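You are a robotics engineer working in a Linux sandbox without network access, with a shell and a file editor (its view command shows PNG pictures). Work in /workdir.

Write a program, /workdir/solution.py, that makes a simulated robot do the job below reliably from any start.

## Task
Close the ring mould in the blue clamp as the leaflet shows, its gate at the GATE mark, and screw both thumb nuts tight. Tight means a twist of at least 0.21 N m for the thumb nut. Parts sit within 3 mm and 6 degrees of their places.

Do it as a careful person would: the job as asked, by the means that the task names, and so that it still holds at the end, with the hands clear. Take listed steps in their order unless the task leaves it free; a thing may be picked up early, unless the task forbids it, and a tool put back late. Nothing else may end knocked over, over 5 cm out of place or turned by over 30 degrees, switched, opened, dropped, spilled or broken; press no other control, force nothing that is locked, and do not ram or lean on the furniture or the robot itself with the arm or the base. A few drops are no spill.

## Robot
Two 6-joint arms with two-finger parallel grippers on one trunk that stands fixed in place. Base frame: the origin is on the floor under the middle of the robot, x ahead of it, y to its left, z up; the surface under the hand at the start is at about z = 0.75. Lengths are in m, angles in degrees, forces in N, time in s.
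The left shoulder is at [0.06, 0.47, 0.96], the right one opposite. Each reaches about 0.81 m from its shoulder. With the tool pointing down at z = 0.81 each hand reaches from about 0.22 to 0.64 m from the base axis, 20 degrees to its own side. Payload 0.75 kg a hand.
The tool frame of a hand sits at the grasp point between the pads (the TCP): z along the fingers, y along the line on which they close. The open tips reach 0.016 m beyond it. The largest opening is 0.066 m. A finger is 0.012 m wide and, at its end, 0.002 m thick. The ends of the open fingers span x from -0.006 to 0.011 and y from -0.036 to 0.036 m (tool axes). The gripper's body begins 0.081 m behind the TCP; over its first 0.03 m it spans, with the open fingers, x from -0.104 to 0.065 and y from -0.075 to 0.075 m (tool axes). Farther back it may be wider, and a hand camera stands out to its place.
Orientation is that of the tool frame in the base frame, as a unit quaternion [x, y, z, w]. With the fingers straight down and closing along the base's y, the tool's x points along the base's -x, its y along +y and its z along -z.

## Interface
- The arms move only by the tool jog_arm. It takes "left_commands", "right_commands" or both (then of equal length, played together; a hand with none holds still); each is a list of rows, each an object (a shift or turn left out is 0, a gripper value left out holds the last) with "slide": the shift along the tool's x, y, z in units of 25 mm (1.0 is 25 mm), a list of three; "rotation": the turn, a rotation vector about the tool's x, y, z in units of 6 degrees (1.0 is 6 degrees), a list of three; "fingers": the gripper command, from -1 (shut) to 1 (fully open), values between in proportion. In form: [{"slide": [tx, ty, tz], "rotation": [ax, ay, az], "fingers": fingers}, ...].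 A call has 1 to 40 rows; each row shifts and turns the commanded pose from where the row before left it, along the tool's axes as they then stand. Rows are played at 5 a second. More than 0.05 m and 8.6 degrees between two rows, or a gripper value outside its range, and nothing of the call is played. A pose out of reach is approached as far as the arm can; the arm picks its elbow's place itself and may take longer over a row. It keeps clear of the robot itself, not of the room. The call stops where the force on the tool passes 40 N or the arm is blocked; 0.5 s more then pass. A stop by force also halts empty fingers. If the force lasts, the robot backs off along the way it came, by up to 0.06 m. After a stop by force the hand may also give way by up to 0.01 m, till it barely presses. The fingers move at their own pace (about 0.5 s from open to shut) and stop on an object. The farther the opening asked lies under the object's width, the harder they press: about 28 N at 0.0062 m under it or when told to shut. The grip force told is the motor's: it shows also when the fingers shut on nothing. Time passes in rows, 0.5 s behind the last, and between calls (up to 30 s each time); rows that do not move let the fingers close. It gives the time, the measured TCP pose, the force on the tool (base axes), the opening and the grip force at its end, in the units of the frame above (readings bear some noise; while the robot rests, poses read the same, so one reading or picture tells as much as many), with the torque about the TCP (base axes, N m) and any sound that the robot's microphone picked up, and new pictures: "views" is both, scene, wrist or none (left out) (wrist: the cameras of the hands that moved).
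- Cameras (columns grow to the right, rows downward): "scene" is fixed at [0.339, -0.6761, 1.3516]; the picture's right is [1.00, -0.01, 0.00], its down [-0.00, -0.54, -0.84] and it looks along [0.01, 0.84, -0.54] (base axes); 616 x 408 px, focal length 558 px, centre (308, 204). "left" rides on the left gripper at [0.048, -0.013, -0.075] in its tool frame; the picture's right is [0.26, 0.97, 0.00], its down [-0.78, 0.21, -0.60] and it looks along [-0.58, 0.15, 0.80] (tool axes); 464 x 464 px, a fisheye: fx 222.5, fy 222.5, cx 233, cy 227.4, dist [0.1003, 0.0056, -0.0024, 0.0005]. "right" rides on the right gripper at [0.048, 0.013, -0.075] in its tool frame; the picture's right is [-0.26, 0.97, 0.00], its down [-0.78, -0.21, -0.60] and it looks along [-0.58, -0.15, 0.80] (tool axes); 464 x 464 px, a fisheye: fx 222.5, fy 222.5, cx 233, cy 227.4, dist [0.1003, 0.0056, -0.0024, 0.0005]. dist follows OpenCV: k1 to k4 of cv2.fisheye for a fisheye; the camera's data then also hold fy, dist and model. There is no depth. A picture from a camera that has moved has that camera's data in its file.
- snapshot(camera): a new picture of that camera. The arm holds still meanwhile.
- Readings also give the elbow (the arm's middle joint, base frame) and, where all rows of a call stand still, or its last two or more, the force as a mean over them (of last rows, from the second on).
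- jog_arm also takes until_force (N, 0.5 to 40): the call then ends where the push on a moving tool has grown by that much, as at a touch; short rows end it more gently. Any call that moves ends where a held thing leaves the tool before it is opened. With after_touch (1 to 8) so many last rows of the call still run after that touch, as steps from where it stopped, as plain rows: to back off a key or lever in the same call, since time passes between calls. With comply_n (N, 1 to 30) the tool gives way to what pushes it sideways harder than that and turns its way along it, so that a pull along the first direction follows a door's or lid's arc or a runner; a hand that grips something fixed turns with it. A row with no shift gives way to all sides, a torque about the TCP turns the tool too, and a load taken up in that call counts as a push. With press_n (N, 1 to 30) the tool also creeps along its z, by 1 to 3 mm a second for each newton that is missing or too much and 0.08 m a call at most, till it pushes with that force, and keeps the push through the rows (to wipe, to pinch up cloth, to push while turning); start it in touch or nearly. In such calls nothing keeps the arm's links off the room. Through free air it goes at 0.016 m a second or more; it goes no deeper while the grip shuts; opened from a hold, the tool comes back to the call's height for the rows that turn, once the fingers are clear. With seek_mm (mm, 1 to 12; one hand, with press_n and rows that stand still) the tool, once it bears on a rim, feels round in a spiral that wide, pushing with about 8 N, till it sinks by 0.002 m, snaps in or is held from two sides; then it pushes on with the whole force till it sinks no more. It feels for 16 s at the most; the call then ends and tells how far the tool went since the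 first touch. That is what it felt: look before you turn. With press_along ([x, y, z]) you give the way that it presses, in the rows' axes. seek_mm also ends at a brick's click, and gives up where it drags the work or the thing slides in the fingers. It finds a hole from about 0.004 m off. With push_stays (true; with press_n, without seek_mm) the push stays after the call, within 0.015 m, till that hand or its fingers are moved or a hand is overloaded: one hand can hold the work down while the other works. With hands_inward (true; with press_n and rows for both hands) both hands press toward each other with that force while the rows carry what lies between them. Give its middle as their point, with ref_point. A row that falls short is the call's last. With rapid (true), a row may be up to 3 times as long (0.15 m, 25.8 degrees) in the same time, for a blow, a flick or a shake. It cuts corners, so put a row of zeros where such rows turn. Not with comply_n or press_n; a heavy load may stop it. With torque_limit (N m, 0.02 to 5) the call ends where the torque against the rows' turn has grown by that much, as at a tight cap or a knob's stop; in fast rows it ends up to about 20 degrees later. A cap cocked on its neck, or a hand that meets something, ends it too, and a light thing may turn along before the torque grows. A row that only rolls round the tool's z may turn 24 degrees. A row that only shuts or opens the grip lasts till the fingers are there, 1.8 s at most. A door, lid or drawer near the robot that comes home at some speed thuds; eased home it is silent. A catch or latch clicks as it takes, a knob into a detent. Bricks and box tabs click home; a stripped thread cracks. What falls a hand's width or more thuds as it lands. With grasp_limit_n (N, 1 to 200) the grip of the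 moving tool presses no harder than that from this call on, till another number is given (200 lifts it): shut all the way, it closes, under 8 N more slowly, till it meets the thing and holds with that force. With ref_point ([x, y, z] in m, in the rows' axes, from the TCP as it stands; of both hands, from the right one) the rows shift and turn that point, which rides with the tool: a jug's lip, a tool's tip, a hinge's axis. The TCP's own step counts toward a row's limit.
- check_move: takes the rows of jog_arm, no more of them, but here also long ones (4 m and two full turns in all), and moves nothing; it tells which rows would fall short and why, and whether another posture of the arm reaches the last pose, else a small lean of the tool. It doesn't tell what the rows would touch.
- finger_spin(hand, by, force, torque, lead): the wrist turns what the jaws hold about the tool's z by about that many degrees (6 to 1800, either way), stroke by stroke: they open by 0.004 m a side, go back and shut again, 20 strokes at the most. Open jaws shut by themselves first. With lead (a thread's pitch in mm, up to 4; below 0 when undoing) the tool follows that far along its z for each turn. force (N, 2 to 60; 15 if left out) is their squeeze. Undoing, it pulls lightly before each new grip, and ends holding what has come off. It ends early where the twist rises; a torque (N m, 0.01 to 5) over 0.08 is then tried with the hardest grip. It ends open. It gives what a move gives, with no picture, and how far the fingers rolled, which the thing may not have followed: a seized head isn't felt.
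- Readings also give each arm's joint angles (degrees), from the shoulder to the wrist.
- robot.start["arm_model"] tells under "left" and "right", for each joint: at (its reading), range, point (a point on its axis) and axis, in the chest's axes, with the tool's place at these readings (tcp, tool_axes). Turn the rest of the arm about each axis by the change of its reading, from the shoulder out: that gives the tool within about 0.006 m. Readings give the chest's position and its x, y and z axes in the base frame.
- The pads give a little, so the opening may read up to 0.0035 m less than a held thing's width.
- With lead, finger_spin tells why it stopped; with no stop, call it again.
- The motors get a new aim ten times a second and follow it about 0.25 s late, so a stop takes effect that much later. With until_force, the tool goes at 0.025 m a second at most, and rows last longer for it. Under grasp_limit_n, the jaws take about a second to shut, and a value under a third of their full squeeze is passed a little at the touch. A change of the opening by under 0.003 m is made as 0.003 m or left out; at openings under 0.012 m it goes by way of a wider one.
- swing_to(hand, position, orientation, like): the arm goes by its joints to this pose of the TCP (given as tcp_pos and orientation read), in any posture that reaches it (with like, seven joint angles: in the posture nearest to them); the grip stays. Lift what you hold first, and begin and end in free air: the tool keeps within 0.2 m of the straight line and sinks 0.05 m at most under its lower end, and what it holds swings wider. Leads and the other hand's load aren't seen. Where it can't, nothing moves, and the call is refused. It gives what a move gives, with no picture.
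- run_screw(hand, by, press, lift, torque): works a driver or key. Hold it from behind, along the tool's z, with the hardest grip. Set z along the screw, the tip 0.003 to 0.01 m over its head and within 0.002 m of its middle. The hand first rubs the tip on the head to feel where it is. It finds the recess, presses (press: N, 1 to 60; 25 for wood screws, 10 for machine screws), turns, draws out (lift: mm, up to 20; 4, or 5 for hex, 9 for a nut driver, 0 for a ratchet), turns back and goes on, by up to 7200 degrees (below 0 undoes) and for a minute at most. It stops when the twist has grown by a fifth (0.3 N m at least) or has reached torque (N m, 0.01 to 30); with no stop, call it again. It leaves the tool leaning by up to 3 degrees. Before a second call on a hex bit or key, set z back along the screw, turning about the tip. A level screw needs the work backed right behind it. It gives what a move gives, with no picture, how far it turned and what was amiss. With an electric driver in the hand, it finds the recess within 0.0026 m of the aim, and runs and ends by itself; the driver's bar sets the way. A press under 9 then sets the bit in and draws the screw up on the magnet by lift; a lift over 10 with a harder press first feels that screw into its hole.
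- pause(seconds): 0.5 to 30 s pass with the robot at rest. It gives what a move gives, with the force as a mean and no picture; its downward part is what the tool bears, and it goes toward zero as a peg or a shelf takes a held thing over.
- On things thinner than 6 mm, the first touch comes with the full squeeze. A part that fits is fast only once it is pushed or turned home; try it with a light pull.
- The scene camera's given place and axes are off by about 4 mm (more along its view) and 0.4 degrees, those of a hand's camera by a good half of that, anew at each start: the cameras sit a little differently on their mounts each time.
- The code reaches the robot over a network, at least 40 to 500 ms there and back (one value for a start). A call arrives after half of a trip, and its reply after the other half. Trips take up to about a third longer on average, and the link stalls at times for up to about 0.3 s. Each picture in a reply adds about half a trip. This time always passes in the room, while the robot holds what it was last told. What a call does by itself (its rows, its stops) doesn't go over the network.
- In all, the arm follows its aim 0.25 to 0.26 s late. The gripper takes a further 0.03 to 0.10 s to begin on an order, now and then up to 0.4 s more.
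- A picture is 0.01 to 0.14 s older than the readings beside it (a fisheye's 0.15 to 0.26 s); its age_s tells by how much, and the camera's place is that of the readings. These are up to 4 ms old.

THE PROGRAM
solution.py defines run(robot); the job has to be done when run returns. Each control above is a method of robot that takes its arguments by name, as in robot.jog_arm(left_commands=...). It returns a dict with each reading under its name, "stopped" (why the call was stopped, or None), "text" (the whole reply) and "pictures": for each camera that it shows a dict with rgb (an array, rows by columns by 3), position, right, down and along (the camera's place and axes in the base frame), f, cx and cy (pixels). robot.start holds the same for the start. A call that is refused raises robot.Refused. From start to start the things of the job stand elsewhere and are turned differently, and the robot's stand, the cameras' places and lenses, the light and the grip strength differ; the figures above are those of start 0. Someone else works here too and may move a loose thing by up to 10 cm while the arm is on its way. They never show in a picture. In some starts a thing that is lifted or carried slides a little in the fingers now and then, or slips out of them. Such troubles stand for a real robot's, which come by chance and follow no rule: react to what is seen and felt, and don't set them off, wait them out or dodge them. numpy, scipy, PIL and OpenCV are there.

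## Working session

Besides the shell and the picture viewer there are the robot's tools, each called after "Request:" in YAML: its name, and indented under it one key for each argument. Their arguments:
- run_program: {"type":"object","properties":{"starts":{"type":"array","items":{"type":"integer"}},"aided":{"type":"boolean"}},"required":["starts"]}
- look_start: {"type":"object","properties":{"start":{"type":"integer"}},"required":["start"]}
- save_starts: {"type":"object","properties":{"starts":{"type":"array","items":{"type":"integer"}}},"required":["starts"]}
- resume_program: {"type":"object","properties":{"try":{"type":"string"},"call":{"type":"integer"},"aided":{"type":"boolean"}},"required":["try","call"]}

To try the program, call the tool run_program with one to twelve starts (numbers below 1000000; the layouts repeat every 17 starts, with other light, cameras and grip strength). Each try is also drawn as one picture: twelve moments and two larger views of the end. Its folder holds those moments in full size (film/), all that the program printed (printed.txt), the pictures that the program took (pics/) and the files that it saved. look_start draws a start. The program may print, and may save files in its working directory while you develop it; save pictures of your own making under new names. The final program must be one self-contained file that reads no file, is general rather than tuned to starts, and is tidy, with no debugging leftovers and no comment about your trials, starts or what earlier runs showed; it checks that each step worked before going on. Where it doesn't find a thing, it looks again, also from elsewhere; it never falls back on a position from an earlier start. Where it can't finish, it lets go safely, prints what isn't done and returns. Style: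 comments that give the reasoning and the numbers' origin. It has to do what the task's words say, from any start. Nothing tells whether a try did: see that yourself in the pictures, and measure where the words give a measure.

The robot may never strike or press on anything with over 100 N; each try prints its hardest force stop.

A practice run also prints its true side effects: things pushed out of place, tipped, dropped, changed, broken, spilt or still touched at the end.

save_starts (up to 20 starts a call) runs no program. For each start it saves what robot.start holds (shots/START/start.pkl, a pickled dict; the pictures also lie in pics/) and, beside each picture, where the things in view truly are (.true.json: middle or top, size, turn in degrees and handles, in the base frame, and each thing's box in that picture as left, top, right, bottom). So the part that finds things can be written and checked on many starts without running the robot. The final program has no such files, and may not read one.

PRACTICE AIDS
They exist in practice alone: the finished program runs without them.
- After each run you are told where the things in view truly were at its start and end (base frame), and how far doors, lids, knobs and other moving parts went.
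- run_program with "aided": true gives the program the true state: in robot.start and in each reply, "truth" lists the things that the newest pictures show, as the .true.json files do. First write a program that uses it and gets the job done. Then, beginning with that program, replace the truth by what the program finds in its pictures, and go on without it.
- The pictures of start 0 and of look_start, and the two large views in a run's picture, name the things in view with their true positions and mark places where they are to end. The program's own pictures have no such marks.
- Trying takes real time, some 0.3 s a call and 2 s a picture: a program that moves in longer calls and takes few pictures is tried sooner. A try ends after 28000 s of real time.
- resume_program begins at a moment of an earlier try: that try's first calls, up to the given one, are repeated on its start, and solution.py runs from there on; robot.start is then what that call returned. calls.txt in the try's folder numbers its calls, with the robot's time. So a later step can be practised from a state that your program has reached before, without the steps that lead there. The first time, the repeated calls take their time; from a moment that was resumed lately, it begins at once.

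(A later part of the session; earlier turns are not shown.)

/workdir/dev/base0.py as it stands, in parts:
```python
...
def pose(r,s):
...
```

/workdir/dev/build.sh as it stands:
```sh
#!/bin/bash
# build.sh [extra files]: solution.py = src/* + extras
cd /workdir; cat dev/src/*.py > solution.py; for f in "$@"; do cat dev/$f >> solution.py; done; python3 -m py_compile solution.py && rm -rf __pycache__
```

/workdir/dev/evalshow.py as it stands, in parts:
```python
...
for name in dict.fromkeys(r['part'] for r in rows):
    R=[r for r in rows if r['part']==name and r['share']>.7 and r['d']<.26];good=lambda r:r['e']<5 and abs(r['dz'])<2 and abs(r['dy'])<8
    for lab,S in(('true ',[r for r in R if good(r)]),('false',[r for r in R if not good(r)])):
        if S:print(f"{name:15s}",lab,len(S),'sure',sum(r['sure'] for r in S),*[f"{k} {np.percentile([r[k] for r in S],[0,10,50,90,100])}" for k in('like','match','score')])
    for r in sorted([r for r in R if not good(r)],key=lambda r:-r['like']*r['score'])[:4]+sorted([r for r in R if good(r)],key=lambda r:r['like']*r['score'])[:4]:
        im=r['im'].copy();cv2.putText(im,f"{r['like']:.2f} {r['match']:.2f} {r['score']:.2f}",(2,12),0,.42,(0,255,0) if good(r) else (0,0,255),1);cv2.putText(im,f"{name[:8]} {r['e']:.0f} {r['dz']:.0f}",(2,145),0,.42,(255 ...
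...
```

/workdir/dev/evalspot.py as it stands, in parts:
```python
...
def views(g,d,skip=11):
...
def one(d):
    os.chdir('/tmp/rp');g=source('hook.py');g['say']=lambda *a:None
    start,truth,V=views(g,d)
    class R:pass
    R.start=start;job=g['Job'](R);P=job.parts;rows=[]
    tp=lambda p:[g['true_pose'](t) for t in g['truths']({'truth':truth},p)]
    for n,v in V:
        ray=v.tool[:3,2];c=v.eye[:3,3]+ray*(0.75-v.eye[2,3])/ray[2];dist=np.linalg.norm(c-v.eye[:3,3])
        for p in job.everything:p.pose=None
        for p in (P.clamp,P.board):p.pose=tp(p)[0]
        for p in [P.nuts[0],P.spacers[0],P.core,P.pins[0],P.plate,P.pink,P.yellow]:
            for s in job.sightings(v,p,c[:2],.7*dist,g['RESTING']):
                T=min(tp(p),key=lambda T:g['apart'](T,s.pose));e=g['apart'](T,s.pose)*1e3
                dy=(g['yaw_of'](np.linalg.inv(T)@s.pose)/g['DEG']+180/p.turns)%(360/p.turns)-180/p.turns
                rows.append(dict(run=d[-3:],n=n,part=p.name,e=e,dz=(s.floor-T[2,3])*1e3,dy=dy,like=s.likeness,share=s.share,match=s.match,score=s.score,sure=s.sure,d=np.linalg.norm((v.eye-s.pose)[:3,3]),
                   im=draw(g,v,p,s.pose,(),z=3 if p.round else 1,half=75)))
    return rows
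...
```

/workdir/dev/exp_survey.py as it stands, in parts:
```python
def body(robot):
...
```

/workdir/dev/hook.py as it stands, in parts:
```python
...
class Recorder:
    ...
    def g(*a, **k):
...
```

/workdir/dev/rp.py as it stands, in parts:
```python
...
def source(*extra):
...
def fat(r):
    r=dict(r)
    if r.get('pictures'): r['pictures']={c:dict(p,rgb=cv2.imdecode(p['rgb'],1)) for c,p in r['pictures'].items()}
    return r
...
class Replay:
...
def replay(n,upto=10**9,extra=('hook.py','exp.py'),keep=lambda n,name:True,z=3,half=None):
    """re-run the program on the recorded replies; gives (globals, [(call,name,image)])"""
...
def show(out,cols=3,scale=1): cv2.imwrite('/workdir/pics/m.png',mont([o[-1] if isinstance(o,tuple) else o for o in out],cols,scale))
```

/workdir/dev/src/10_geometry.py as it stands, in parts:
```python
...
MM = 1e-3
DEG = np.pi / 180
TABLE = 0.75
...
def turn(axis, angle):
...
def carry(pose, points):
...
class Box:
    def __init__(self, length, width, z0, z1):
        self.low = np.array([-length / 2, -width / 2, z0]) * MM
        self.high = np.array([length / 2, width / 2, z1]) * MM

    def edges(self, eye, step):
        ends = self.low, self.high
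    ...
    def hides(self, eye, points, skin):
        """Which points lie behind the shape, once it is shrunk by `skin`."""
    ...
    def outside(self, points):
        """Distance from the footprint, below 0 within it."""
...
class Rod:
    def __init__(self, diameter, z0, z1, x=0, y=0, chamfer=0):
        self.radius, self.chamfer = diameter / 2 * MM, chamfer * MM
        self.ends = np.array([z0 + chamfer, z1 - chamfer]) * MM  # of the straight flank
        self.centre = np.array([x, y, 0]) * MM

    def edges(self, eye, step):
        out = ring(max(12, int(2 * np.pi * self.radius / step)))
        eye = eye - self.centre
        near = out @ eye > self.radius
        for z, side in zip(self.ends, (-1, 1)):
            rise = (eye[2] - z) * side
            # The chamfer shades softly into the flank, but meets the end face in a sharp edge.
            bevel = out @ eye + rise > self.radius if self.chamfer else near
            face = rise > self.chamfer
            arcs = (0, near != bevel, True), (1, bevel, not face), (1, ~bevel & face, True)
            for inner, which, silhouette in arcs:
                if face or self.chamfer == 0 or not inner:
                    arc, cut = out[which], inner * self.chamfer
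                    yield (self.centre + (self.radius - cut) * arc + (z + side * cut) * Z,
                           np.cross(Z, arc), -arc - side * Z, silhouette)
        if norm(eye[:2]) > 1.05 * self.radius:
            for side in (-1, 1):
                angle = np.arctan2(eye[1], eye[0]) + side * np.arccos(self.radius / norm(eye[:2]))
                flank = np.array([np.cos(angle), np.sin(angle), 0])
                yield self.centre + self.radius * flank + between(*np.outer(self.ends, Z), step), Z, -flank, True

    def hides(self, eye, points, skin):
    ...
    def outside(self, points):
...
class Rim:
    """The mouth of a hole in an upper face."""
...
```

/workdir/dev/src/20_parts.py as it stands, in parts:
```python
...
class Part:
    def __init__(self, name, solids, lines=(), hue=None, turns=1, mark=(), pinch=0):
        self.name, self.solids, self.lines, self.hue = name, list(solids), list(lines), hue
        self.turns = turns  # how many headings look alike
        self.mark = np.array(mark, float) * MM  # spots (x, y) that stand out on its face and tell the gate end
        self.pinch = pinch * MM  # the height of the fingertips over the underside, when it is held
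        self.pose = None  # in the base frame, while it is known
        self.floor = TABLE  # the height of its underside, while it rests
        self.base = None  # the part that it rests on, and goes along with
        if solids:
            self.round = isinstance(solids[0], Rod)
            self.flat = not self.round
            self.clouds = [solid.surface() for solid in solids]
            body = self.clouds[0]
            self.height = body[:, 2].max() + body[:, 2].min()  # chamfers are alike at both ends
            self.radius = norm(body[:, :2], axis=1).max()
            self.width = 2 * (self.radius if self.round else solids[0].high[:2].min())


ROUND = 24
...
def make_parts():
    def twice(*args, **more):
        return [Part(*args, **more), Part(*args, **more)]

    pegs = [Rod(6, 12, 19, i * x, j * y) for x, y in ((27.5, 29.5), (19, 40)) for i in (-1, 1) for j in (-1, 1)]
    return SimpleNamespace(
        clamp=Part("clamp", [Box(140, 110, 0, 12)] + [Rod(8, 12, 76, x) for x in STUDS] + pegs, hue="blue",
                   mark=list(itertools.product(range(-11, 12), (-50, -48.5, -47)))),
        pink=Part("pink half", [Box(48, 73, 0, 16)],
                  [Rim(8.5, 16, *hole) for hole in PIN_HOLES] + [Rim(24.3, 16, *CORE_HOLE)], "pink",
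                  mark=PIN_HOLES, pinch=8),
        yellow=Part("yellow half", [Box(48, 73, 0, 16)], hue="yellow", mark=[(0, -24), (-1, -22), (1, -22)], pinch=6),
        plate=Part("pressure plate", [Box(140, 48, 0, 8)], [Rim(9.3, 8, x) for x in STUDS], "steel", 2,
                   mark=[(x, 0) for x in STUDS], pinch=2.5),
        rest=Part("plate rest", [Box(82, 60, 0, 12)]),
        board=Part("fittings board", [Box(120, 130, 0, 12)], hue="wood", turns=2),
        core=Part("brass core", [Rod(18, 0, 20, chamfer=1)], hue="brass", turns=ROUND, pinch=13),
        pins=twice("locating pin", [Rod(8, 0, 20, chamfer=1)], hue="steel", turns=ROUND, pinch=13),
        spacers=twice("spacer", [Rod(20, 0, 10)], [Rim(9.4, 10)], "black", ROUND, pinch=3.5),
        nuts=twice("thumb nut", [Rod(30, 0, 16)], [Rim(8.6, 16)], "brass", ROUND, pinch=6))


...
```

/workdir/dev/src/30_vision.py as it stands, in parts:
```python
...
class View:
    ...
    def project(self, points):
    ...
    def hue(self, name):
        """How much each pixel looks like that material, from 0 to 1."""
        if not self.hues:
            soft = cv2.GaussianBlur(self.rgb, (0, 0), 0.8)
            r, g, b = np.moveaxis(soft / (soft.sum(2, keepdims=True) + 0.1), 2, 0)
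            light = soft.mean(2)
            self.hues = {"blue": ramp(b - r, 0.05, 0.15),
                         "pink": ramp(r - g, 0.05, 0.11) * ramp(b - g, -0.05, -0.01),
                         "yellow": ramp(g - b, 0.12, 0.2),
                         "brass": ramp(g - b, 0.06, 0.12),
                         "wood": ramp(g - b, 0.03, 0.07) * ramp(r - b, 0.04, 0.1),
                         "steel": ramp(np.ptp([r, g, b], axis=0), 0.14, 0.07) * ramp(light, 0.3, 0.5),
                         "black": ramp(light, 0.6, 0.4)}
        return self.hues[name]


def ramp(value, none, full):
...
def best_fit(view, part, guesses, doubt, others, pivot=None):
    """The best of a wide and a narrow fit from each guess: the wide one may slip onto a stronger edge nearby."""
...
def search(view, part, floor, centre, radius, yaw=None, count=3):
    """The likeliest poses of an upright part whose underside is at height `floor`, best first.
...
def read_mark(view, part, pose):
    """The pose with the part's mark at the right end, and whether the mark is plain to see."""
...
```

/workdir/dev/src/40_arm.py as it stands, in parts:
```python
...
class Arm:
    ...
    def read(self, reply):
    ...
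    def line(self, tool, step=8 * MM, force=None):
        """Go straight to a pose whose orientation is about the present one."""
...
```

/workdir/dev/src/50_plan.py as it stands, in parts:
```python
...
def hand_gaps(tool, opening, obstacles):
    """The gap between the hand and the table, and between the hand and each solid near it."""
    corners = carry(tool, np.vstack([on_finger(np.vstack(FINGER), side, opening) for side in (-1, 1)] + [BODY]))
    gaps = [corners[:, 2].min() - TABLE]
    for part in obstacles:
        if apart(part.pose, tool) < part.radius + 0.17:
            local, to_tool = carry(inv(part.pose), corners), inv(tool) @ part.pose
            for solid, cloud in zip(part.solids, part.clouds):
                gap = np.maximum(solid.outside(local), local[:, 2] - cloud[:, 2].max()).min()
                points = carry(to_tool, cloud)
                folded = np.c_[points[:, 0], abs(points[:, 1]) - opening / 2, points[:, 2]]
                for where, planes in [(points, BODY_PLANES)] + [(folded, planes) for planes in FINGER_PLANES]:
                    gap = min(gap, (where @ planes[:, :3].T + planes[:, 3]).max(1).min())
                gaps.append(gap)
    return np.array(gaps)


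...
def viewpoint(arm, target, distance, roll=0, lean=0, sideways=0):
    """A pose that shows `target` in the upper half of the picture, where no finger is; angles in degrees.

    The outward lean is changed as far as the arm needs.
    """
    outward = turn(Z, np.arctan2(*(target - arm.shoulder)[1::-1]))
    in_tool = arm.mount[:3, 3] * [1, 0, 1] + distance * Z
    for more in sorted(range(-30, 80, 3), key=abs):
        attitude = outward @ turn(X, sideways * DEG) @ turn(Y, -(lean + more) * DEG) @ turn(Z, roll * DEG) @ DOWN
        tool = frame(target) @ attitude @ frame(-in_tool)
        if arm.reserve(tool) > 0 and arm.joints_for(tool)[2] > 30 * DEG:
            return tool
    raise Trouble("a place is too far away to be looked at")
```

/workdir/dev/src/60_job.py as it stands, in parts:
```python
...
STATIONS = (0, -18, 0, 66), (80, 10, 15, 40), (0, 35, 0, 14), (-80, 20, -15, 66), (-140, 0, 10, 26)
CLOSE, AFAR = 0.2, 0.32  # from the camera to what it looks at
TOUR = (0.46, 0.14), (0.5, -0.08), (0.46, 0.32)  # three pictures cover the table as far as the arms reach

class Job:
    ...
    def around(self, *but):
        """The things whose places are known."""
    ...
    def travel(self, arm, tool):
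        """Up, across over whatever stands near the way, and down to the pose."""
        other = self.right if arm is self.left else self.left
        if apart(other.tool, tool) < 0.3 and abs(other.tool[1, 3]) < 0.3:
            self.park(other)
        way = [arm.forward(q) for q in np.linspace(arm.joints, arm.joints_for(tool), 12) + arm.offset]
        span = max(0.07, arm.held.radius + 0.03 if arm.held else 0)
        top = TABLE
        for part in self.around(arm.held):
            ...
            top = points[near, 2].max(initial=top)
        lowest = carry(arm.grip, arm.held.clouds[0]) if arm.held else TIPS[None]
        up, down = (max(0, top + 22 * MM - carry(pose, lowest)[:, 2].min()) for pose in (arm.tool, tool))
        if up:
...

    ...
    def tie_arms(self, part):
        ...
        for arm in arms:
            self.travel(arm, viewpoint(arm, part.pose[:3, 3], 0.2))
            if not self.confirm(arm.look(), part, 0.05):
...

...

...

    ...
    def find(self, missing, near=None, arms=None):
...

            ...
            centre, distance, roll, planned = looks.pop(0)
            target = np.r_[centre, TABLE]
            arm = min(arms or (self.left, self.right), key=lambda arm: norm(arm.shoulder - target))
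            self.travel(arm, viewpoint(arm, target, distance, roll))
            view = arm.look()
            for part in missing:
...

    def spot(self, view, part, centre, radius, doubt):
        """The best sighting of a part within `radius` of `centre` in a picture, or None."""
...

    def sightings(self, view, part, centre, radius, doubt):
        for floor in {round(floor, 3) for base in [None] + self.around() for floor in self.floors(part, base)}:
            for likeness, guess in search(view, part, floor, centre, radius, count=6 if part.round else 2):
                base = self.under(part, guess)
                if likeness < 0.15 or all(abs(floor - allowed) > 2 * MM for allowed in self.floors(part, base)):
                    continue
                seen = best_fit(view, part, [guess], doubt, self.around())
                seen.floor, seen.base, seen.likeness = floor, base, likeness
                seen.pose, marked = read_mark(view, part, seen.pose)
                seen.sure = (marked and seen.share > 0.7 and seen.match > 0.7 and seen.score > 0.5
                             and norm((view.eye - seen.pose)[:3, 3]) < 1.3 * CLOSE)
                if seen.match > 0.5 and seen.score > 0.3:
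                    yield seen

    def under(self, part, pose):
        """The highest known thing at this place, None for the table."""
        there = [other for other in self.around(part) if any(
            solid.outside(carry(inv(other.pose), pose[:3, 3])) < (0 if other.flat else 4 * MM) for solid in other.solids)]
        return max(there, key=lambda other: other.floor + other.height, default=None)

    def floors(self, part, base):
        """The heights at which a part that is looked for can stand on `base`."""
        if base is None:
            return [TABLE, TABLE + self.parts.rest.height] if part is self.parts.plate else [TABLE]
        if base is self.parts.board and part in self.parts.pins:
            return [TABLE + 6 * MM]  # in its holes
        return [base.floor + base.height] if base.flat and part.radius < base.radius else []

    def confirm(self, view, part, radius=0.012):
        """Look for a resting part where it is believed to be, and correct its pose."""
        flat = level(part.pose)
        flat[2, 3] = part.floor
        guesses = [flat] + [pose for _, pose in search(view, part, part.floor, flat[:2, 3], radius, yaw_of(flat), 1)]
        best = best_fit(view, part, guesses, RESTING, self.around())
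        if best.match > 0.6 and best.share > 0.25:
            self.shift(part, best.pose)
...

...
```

View /workdir/pics/m.png

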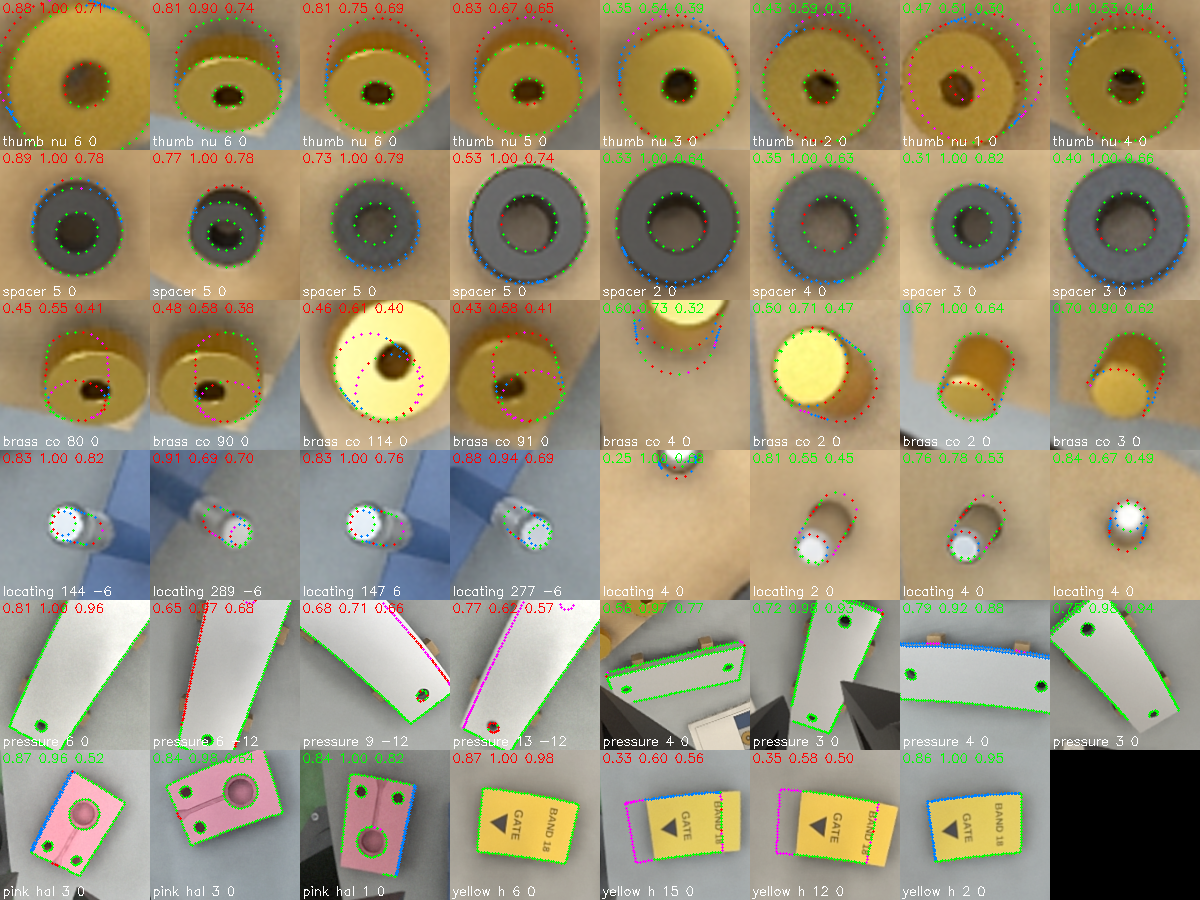

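```bash
cd /workdir; cat > /tmp/v.py <<'E'
import sys;sys.path.insert(0,'/workdir/dev')
from rp import *
from evalspot import views
os.chdir('/tmp/rp');g=source('hook.py');g['say']=lambda *a:None;ims=[]
for d in sorted(glob.glob('/workdir/runs/018*')):
    start,truth,V=views(g,d,30);P=g['make_parts']();nut=P.nuts[0];C=[]
    for n,v in V[12:]:
        for t in g['truths']({'truth':truth},nut):
            T=g['true_pose'](t);e=v.eye[:3,3]-T[:3,3];el=np.degrees(np.arcsin(e[2]/np.linalg.norm(e)));u=v.project(T[:3,3])
            if 40<u[0]<420 and 40<u[1]<380 and v.free[int(u[1]),int(u[0])] and np.linalg.norm(e)<.24:C.append((el+300*np.linalg.norm(e),n,v,T))
    for el,n,v,T in sorted(C,key=lambda c:c[0])[:2]:
        T=g['search'](v,nut,.762,T[:2,3],.012,None,1)[0][1]
        # ortho view onto the vertical plane through the nut, facing the camera
        e=v.eye[:3,3]-T[:3,3];h=np.cross([0,0,1],e);h/=np.linalg.norm(h);f=np.cross(h,[0,0,1])
        a,b=np.meshgrid(np.arange(-24,24,1/7),np.arange(42,-8,-1/7))
        pts=T[:3,3]+(a[...,None]*h+b[...,None]*np.array([0,0,1])+15*f)*1e-3
        im=g['sample'](np.ascontiguousarray(v.picture['rgb'][:,:,::-1]),v.project(pts),cv2.INTER_CUBIC)
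        for z in range(0,17,2): cv2.line(im,(160,int((42-z)*7)),(168+8*(z%8==0),int((42-z)*7)),(0,0,255),1)
        ims.append(im)
show(ims,4)
E
python3 /tmp/v.py
```

```text
(no output)
```

View /workdir/pics/m.png

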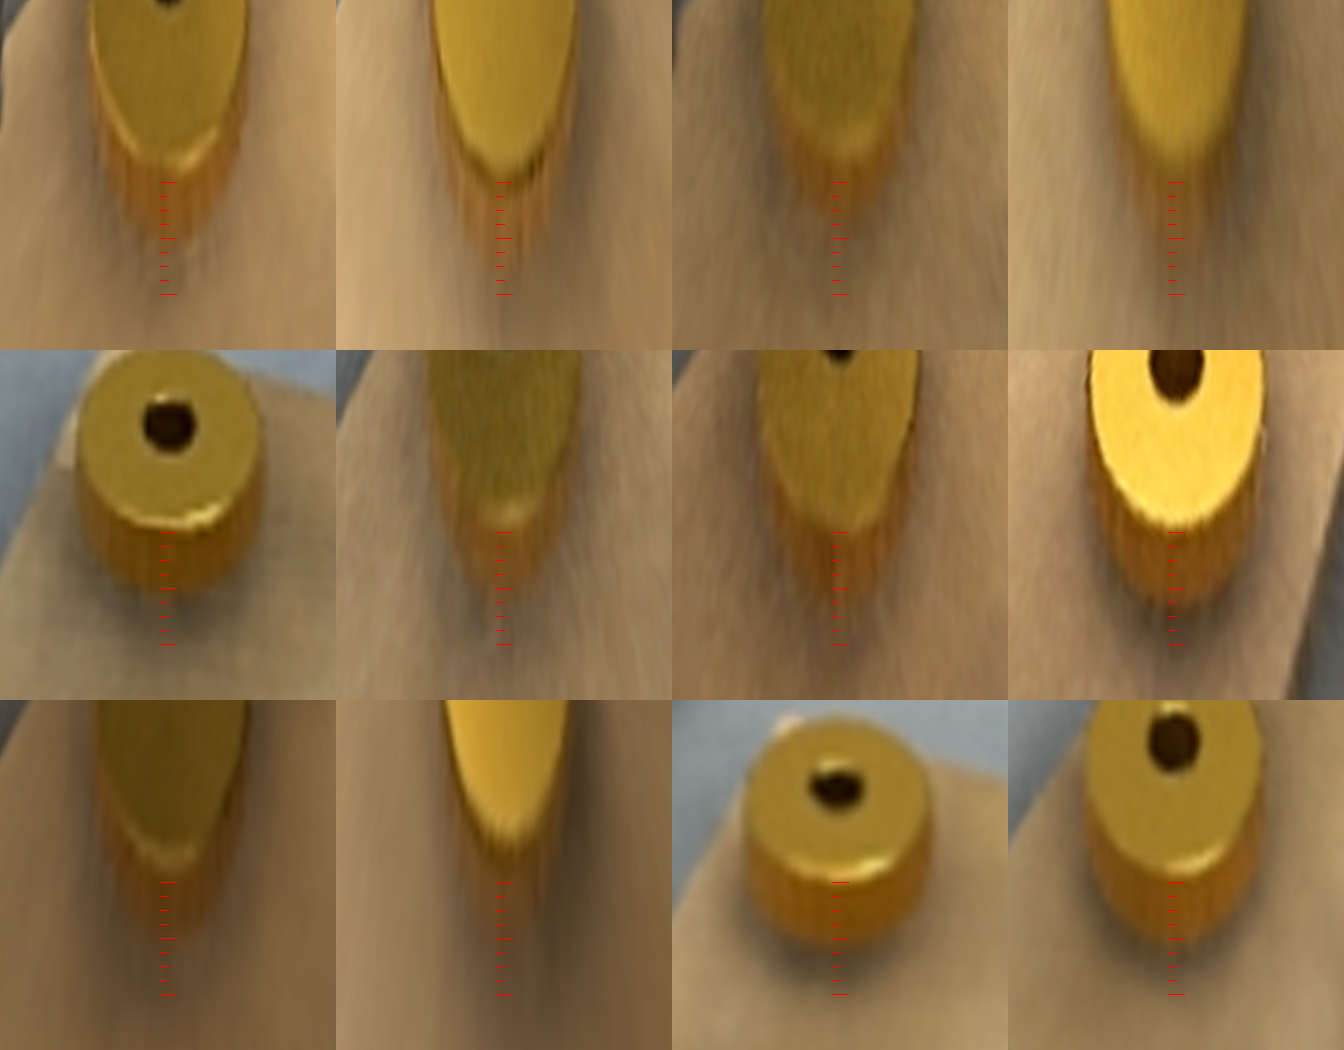

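```bash
cd /workdir; python3 - <<'E'
p='dev/src/10_geometry.py';s=open(p).read()
s=s.replace('''        self.high = np.array([length / 2, width / 2, z1]) * MM
''','''        self.high = np.array([length / 2, width / 2, z1]) * MM
        self.top = z1 * MM
''')
s=s.replace("self.radius, self.chamfer = diameter / 2 * MM, chamfer * MM","self.radius, self.chamfer, self.top = diameter / 2 * MM, chamfer * MM, z1 * MM")
open(p,'w').write(s)
p='dev/src/20_parts.py';s=open(p).read()
s=s.replace('''            body = self.clouds[0]
            self.height = body[:, 2].max() + body[:, 2].min()  # chamfers are alike at both ends
            self.radius = norm(body[:, :2], axis=1).max()
''','''            self.height = solids[0].top
            self.radius = norm(self.clouds[0][:, :2], axis=1).max()
''')
s=s.replace('''[Rod(30, 0, 16)], [Rim(8.6, 16)], "brass", ROUND, pinch=6)''','''[Rod(30, 6, 16, chamfer=0.8), Rod(16, 0, 6)], [Rim(8.6, 16)], "brass", ROUND, pinch=8)''')
s=s.replace("            self.flat = not self.round\n","")
open(p,'w').write(s)
p='dev/src/30_vision.py';s=open(p).read()
s=s.replace("ramp(light, 0.6, 0.4)","ramp(light, 0.95, 0.55)")
open(p,'w').write(s)
p='dev/src/50_plan.py';s=open(p).read()
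s=s.replace("local[:, 2] - cloud[:, 2].max())","local[:, 2] - solid.top)")
open(p,'w').write(s)
p='dev/src/60_job.py';s=open(p).read()
s=s.replace("carry(arm.grip, arm.held.clouds[0]) if","carry(arm.grip, np.vstack(arm.held.clouds)) if")
a=s.index("    def sightings");b=s.index("    def confirm")
s=s[:a]+'''    def sightings(self, view, part, centre, radius, doubt):
        for floor in {round(floor, 3) for base in [None] + self.around() for floor in self.floors(part, base)}:
            for likeness, guess in search(view, part, floor, centre, radius, count=6 if part.round else 3):
                base = self.under(part, guess)
                if (likeness < 0.35 or self.explained(view, carry(guess, part.height * Z))
                        or all(abs(floor - allowed) > 2 * MM for allowed in self.floors(part, base))):
                    continue
                seen = best_fit(view, part, [guess], doubt, self.around())
                seen.floor, seen.base, seen.likeness = floor, base, likeness
                seen.pose, marked = read_mark(view, part, seen.pose)
                # Look-alikes (a nut for the core, a plate's corner for a pin) have a likeness of up to 0.5.
                seen.sure = (marked and likeness > 0.55 and seen.share > 0.7
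                             and norm((view.eye - seen.pose)[:3, 3]) < 1.3 * CLOSE)
                if seen.match > 0.6 and seen.score > 0.45:
                    yield seen

    def explained(self, view, point):
        """Whether a known round thing (a stud, a peg, a twin) is in the line of sight to this point."""
        return any(solid.hides(carry(inv(other.pose), view.eye[:3, 3]), carry(inv(other.pose), point[None]), -3 * MM)[0]
                   for other in self.around() for solid in other.solids if isinstance(solid, Rod))

    def under(self, part, pose):
        """The highest known thing at this place, None for the table."""
        there = [other for other in self.around(part) if other.solids[0].outside(carry(inv(other.pose), pose[:3, 3])) < 0]
        return max(there, key=lambda other: other.floor + other.height, default=None)

    def floors(self, part, base):
        """The heights at which a part that is looked for can stand on `base`."""
        if base is None:
            return [TABLE, TABLE + self.parts.rest.height] if part is self.parts.plate else [TABLE]
        if base is self.parts.board and part in self.parts.pins:
            return [TABLE + 6 * MM]  # in its holes
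        return [base.floor + base.height] if not base.round and part.radius < base.radius else []

'''+s[b:]
open(p,'w').write(s)
p='dev/evalspot.py';s=open(p).read()
s=s.replace("for p in (P.clamp,P.board):p.pose=tp(p)[0]","for p in (P.clamp,P.board):p.pose=tp(p)[0];job.confirm(v,p,.015)")
s=s.replace("            for s in job.sightings(v,p,c[:2],.7*dist,g['RESTING']):","            for s in filter(None,[job.spot(v,p,c[:2],.7*dist,g['RESTING'])]):")
open(p,'w').write(s)
p='dev/evalshow.py';s=open(p).read()
s=s.replace("r['e']<5","r['e']<8").replace(" and r['share']>.7 and r['d']<.26","").replace("key=lambda r:-r['like']*r['score'])[:4]","key=lambda r:-r['like']*r['score']-r['sure'])[:3]").replace("r['score'])[:4]:","r['score'])[:1]:")
open(p,'w').write(s)
E
time python3 dev/evalspot.py; python3 dev/evalshow.py
```

```text
thumb nut       true  39 sure 27 like [0.63 0.81 0.86 0.93 0.95] match [0.73 0.82 0.97 1.   1.  ] score [0.59 0.63 0.73 0.84 0.89]
thumb nut       false 1 sure 0 like [0.39 0.39 0.39 0.39 0.39] match [0.92 0.92 0.92 0.92 0.92] score [0.69 0.69 0.69 0.69 0.69]
spacer          true  31 sure 25 like [0.71 0.82 0.9  0.92 0.92] match [0.79 1.   1.   1.   1.  ] score [0.66 0.71 0.79 0.82 0.88]
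spacer          false 6 sure 0 like [0.39 0.4  0.45 0.57 0.6 ] match [0.68 0.79 0.96 1.   1.  ] score [0.45 0.47 0.52 0.56 0.57]
locating pin    true  26 sure 22 like [0.64 0.68 0.77 0.82 0.84] match [0.67 0.76 0.84 0.98 1.  ] score [0.51 0.55 0.64 0.77 0.8 ]
locating pin    false 19 sure 4 like [0.38 0.42 0.54 0.63 0.64] match [0.61 0.62 0.75 0.88 1.  ] score [0.47 0.47 0.57 0.67 0.69]
brass core      true  20 sure 17 like [0.41 0.64 0.78 0.86 0.9 ] match [0.7  0.78 0.96 1.   1.  ] score [0.62 0.68 0.76 0.84 0.85]
brass core      false 13 sure 0 like [0.37 0.38 0.52 0.59 0.62] match [0.67 0.69 0.75 0.8  0.92] score [0.45 0.45 0.53 0.64 0.73]
pressure plate  true  19 sure 5 like [0.56 0.73 0.8  0.83 0.87] match [0.74 0.77 0.98 1.   1.  ] score [0.73 0.74 0.9  0.97 0.98]
pressure plate  false 4 sure 0 like [0.35 0.36 0.44 0.53 0.55] match [0.64 0.65 0.71 0.93 1.  ] score [0.51 0.51 0.58 0.68 0.7 ]
yellow half     true  12 sure 2 like [0.54 0.74 0.83 0.87 0.88] match [0.65 0.69 1.   1.   1.  ] score [0.7  0.72 0.81 0.97 0.98]
pink half       true  6 sure 3 like [0.7  0.75 0.84 0.88 0.88] match [0.93 0.95 0.99 1.   1.  ] score [0.52 0.58 0.69 0.85 0.87]
pink half       false 1 sure 0 like [0.64 0.64 0.64 0.64 0.64] match [1. 1. 1. 1. 1.] score [0.93 0.93 0.93 0.93 0.93]
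real	2m44.187s
user	5m25.287s
sys	0m1.320s
```

View /workdir/pics/m.png

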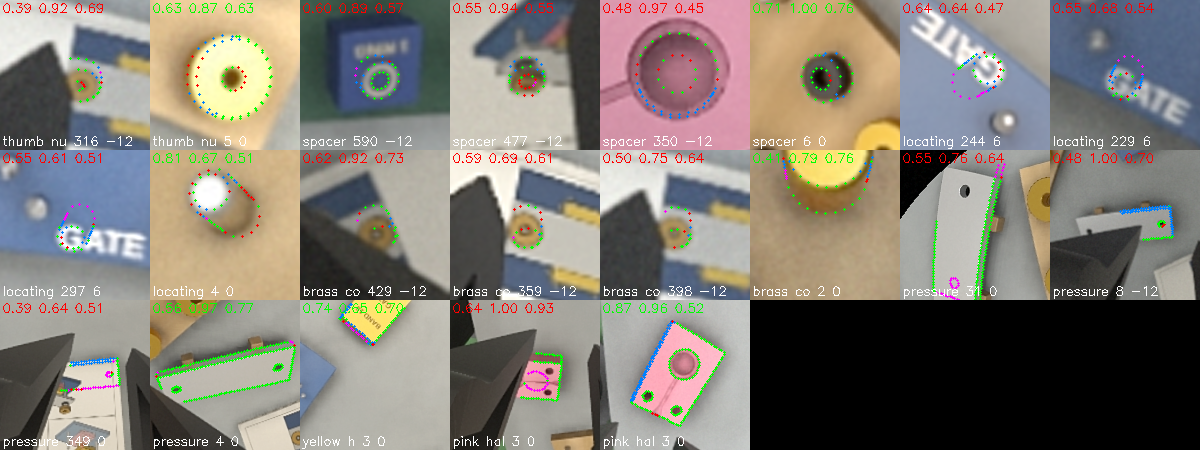

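```bash
cd /workdir; python3 - <<'E'
p='dev/src/60_job.py';s=open(p).read()
s=s.replace('''                # Look-alikes (a nut for the core, a plate's corner for a pin) have a likeness of up to 0.5.
                seen.sure = (marked and likeness > 0.55 and seen.share > 0.7''','''                # Look-alikes of the small parts (lettering, holes, drawings) have a likeness of up to 0.65.
                seen.sure = (marked and likeness > (0.66 if part.round else 0.55) and seen.share > 0.7''')
s=s.replace("if (likeness < 0.35 or self.explained","if (likeness < 0.45 or guess[0, 3] > FARTHEST or self.explained")
s=s.replace("CLOSE, AFAR =","FARTHEST = 0.68  # x beyond which neither arm reaches; the leaflet stands there\nCLOSE, AFAR =")
open(p,'w').write(s)
E
dev/build.sh hook.py exp.py
```

```text
(no output)
```

Request:
run_program:
  starts: [3]
  aided: true

```text
start 3: the program ran to its end; ended at 224 s after 81 calls; force stops 0; side effects: none; picture: runs/019_start3/film.png
truly, at the start (base frame, m): mould clamp middle [0.482, 0.16, 0.788], turned -83.0 degrees; pink mould half middle [0.389, 0.327, 0.758], turned 48.0 degrees; brass core middle [0.317, -0.113, 0.772], turned -80.0 degrees; yellow mould half middle [0.34, 0.19, 0.758], turned -97.0 degrees; pressure plate middle [0.504, -0.061, 0.766], turned -121.0 degrees; locating pin middle [0.301, -0.034, 0.766], turned -80.0 degrees; spacer middle [0.344, -0.037, 0.767], turned -80.0 degrees; locating pin middle [0.308, -0.074, 0.766], turned -80.0 degrees; spacer middle [0.354, -0.096, 0.767], turned -80.0 degrees; thumb nut middle [0.388, -0.03, 0.77], turned -80.0 degrees; thumb nut middle [0.398, -0.089, 0.77], turned -80.0 degrees; fittings board middle [0.352, -0.066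, 0.756], turned -80.0 degrees; plate rest middle [0.504, -0.061, 0.756], turned -121.0 degrees; mould leaflet middle [0.729, 0.097, 0.883], turned -83.0 degrees
truly, at the end (base frame, m): mould clamp middle [0.482, 0.16, 0.788], turned -83.0 degrees; pink mould half middle [0.389, 0.327, 0.758], turned 48.0 degrees; brass core middle [0.317, -0.113, 0.772], turned -80.0 degrees; yellow mould half middle [0.34, 0.19, 0.758], turned -97.0 degrees; pressure plate middle [0.504, -0.061, 0.766], turned -121.0 degrees; locating pin middle [0.301, -0.034, 0.766], turned -80.0 degrees; spacer middle [0.344, -0.037, 0.767], turned -80.0 degrees; locating pin middle [0.308, -0.074, 0.766], turned -80.0 degrees; spacer middle [0.354, -0.096, 0.767], turned -80.0 degrees; thumb nut middle [0.388, -0.03, 0.77], turned -80.0 degrees; thumb nut middle [0.398, -0.089, 0.77], turned -80.0 degrees; plate rest middle [0.504, -0.061, 0.756], turned -121.0 degrees; fittings board middle [0.352, -0.066, 0.756], turned -80.0 degrees; ring case middle [0.525, 0.535, 0.769], turned -86.0 degrees; mould leaflet middle [0.729, 0.097, 0.883], turned -83.0 degrees; pad middle [0.44, 0.575, 0.753], turned -90.0 degrees
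^^^^^^^^^^^^^^^^^^^^^^^^^^^^^^^^^^^^^^^^^
  File "solution.py", line 904, in find
    raise Trouble("not found: " + ", ".join(part.name for part in missing))
<run_path>.Trouble: not found: brass core
```

```bash
cd /workdir; d=$(ls -d runs/* | tail -1); cat $d/dev.log | sed -n '/vs truth/,$p' | cut -c1-150 | head -120
```

```text
(no output)
```

```bash
cd /workdir; d=$(ls -d runs/* | tail -1); cat $d/dev.log | grep "brass core" | cut -c1-130 | head -24; cat > /tmp/v.py <<'E'
import sys;sys.path.insert(0,'/workdir/dev')
from rp import *
R=Replay('019');ims=[]
for i,(nm,k,r) in enumerate(R.log):
    if i>=45 and r.get('pictures') and len(ims)<6:
        im=list(fat(r)['pictures'].values())[0]['rgb'][:300,:,::-1].copy();cv2.putText(im,str(i+1),(3,14),0,.5,(0,255,255),1);ims.append(im)
show(ims,3)
E
python3 /tmp/v.py
```

```text
[48]   fit brass core share 0.76 match 0.31 score 0.26 [-0.22  0.66 -0.07 -0.    0.01  0.  ]
[48] spot brass core -
[51] spot brass core -
[54] spot brass core -
[56] spot brass core -
[58] spot brass core -
[60]   fit brass core share 1.00 match 0.29 score 0.46 [-0.33  0.18 -0.58 -0.03  0.01 -0.  ]
[60] spot brass core -
[63]   fit brass core share 0.55 match 0.64 score 0.69 [-0.25  0.74 -0.01  0.01  0.    0.  ]
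[63] spot brass core False like 0.47 share 0.55 match 0.64 score 0.69 [671.75 211.74 749.99   0.01   0.     0.  ]
[65] spot brass core -
[67]   fit brass core share 1.00 match 0.74 score 0.60 [ 0.34  0.   -0.17  0.02  0.04  0.  ]
[67]   fit brass core share 1.00 match 0.56 score 0.43 [-4.02  0.14  0.01 -0.01 -0.01 -0.09]
[67] spot brass core False like 0.89 share 1.00 match 0.74 score 0.60 [ 323.34 -111.    761.83    0.02    0.04    0.  ]
[69]   fit brass core share 1.00 match 0.48 score 0.51 [-0.56 -0.54 -0.23  0.   -0.01  0.  ]
[69] spot brass core -
[71] spot brass core -
[73]   fit brass core share 1.00 match 0.58 score 0.56 [-0.61 -0.13 -0.67 -0.09  0.01 -0.01]
[73]   fit brass core share 1.00 match 0.34 score 0.26 [ 0.9   1.04 -0.02 -0.02 -0.   -0.  ]
[73] spot brass core -
[76] spot brass core -
[79] spot brass core -
[81] spot brass core -
<run_path>.Trouble: not found: brass core
```

View /workdir/pics/m.png

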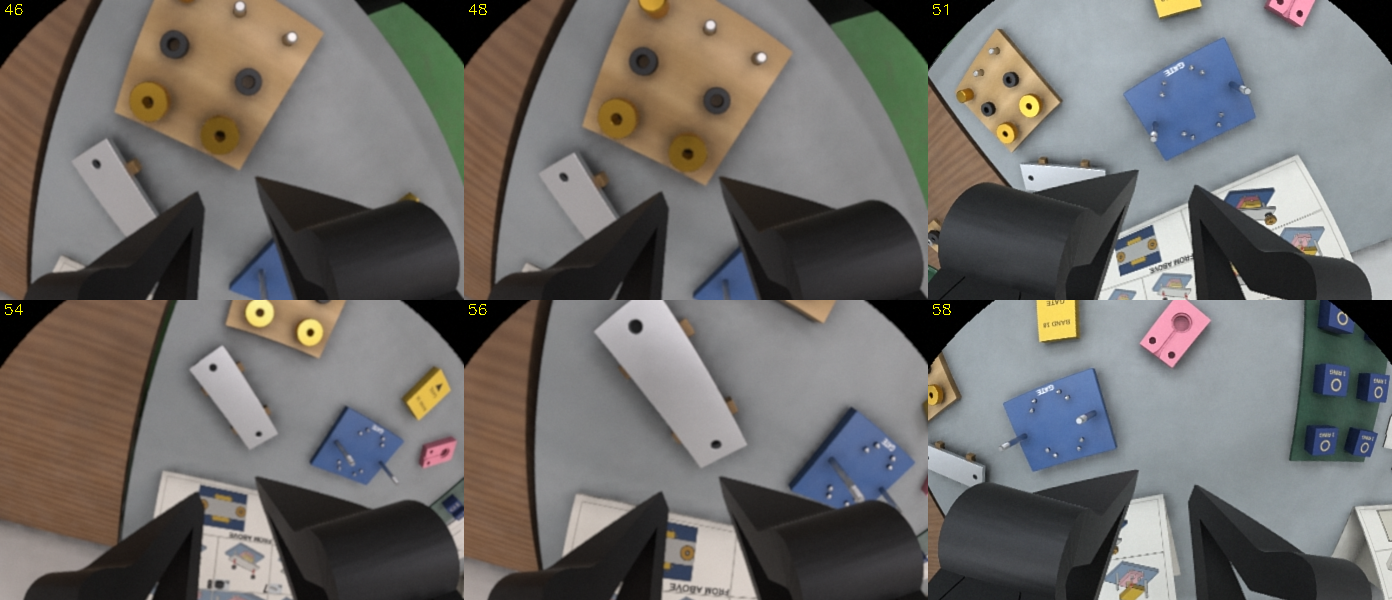

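```bash
cd /workdir; cat > /tmp/v.py <<'E'
import sys;sys.path.insert(0,'/workdir/dev')
from rp import *
g,out=replay('019',keep=lambda n,name:(name=='brass core' and n in(60,67,69,73)),z=8,half=170,upto=76)
show([out[i] for i in (0,1,3,4)],4,1)
E
python3 /tmp/v.py
```

```text
(no output)
```

View /workdir/pics/m.png

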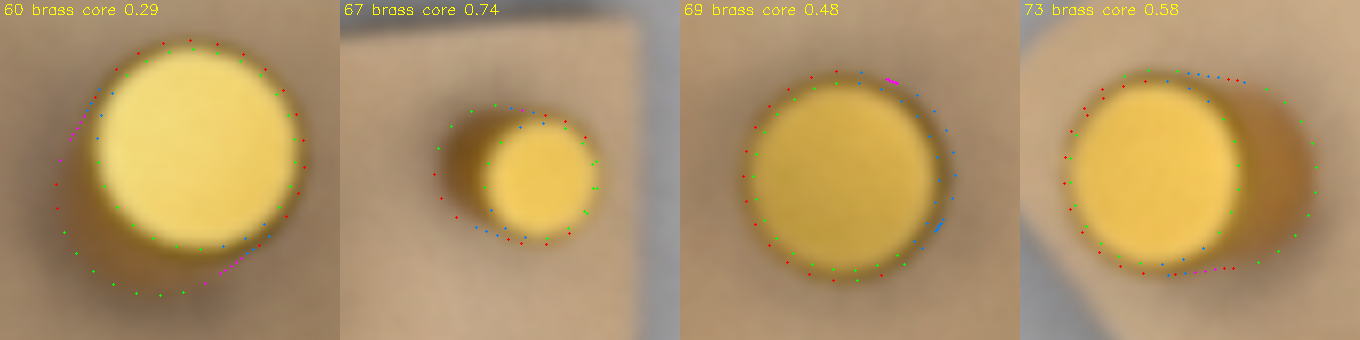

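```bash
cd /workdir; python3 - <<'E'
p='dev/src/10_geometry.py';s=open(p).read()
a=s.index("        for z, side in zip(self.ends, (-1, 1)):");b=s.index("        if norm(eye[:2]) > 1.05")
s=s[:a]+'''        for z, side in zip(self.ends, (-1, 1)):
            face = (eye[2] - z) * side > self.chamfer
            # Of a chamfer only the sharp edge round the end face stands out.
            cut = self.chamfer * face
            for arc, silhouette in ((out[near], not face or cut > 0), (out[~near & face], True)):
                yield self.centre + (self.radius - cut) * arc + (z + side * cut) * Z, np.cross(Z, arc), -arc - side * Z, silhouette
'''+s[b:]
open(p,'w').write(s)
p='dev/src/50_plan.py';s=open(p).read()
s=s.replace("+ distance * Z","+ carry(turn(Y, -6 * DEG), distance * Z)")
open(p,'w').write(s)
p='dev/src/60_job.py';s=open(p).read()
s=s.replace("CLOSE, AFAR = 0.2, 0.32","CLOSE, AFAR = 0.21, 0.34")
s=s.replace("TOUR = (0.46, 0.14), (0.5, -0.08), (0.46, 0.32)  # three pictures cover","TOUR = (0.4, 0.2), (0.52, -0.07), (0.53, 0.25), (0.35, -0.08)  # these pictures cover")
s=s.replace("viewpoint(arm, part.pose[:3, 3], 0.2)","viewpoint(arm, part.pose[:3, 3], CLOSE)")
s=s.replace("            self.travel(arm, viewpoint(arm, target, distance, roll))\n","            self.travel(arm, viewpoint(arm, target + part_top(missing), distance, roll))\n") if 0 else s
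s=s.replace("target = np.r_[centre, TABLE]","target = np.r_[centre, TABLE + 0.02]")
open(p,'w').write(s)
E
dev/build.sh hook.py exp.py
```

```text
(no output)
```

Request:
run_program:
  starts: [3]
  aided: true

```text
start 3: the program ran to its end; ended at 480 s after 228 calls; force stops 0; side effects: none; picture: runs/020_start3/film.png
truly, at the start (base frame, m): mould clamp middle [0.482, 0.16, 0.788], turned -83.0 degrees; pink mould half middle [0.389, 0.327, 0.758], turned 48.0 degrees; brass core middle [0.317, -0.113, 0.772], turned -80.0 degrees; yellow mould half middle [0.34, 0.19, 0.758], turned -97.0 degrees; pressure plate middle [0.504, -0.061, 0.766], turned -121.0 degrees; locating pin middle [0.301, -0.034, 0.766], turned -80.0 degrees; spacer middle [0.344, -0.037, 0.767], turned -80.0 degrees; locating pin middle [0.308, -0.074, 0.766], turned -80.0 degrees; spacer middle [0.354, -0.096, 0.767], turned -80.0 degrees; thumb nut middle [0.388, -0.03, 0.77], turned -80.0 degrees; thumb nut middle [0.398, -0.089, 0.77], turned -80.0 degrees; fittings board middle [0.352, -0.066, 0.756], turned -80.0 degrees; plate rest middle [0.504, -0.061, 0.756], turned -121.0 degrees; mould leaflet middle [0.729, 0.097, 0.883], turned -83.0 degrees
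truly, at the end (base frame, m): mould clamp middle [0.482, 0.16, 0.788], turned -83.0 degrees; pink mould half middle [0.482, 0.16, 0.772], turned -84.0 degrees; brass core middle [0.374, -0.151, 0.772], turned -59.0 degrees; yellow mould half middle [0.34, 0.19, 0.758], turned -97.0 degrees; pressure plate middle [0.505, -0.061, 0.766], turned -119.0 degrees; locating pin middle [0.456, 0.171, 0.781], turned -44.0 degrees; spacer middle [0.37, -0.071, 0.767], turned -58.0 degrees; locating pin middle [0.35, -0.119, 0.766], turned -61.0 degrees; spacer middle [0.402, -0.122, 0.767], turned -58.0 degrees; thumb nut middle [0.408, -0.048, 0.77], turned -58.0 degrees; thumb nut middle [0.44, -0.099, 0.77], turned -58.0 degrees; fittings board middle [0.389, -0.096, 0.756], turned -58.0 degrees; plate rest middle [0.504, -0.061, 0.756], turned -121.0 degrees; pad middle [0.44, 0.575, 0.753], turned -90.0 degrees; ring case middle [0.525, 0.535, 0.769], turned -86.0 degrees; mould leaflet middle [0.729, 0.097, 0.883], turned -83.0 degrees
(Z, 2 * np.pi * k / part.turns) for k in range(part.turns)]
                                                                      ^^^^^^^^^^
AttributeError: 'NoneType' object has no attribute 'turns'
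```

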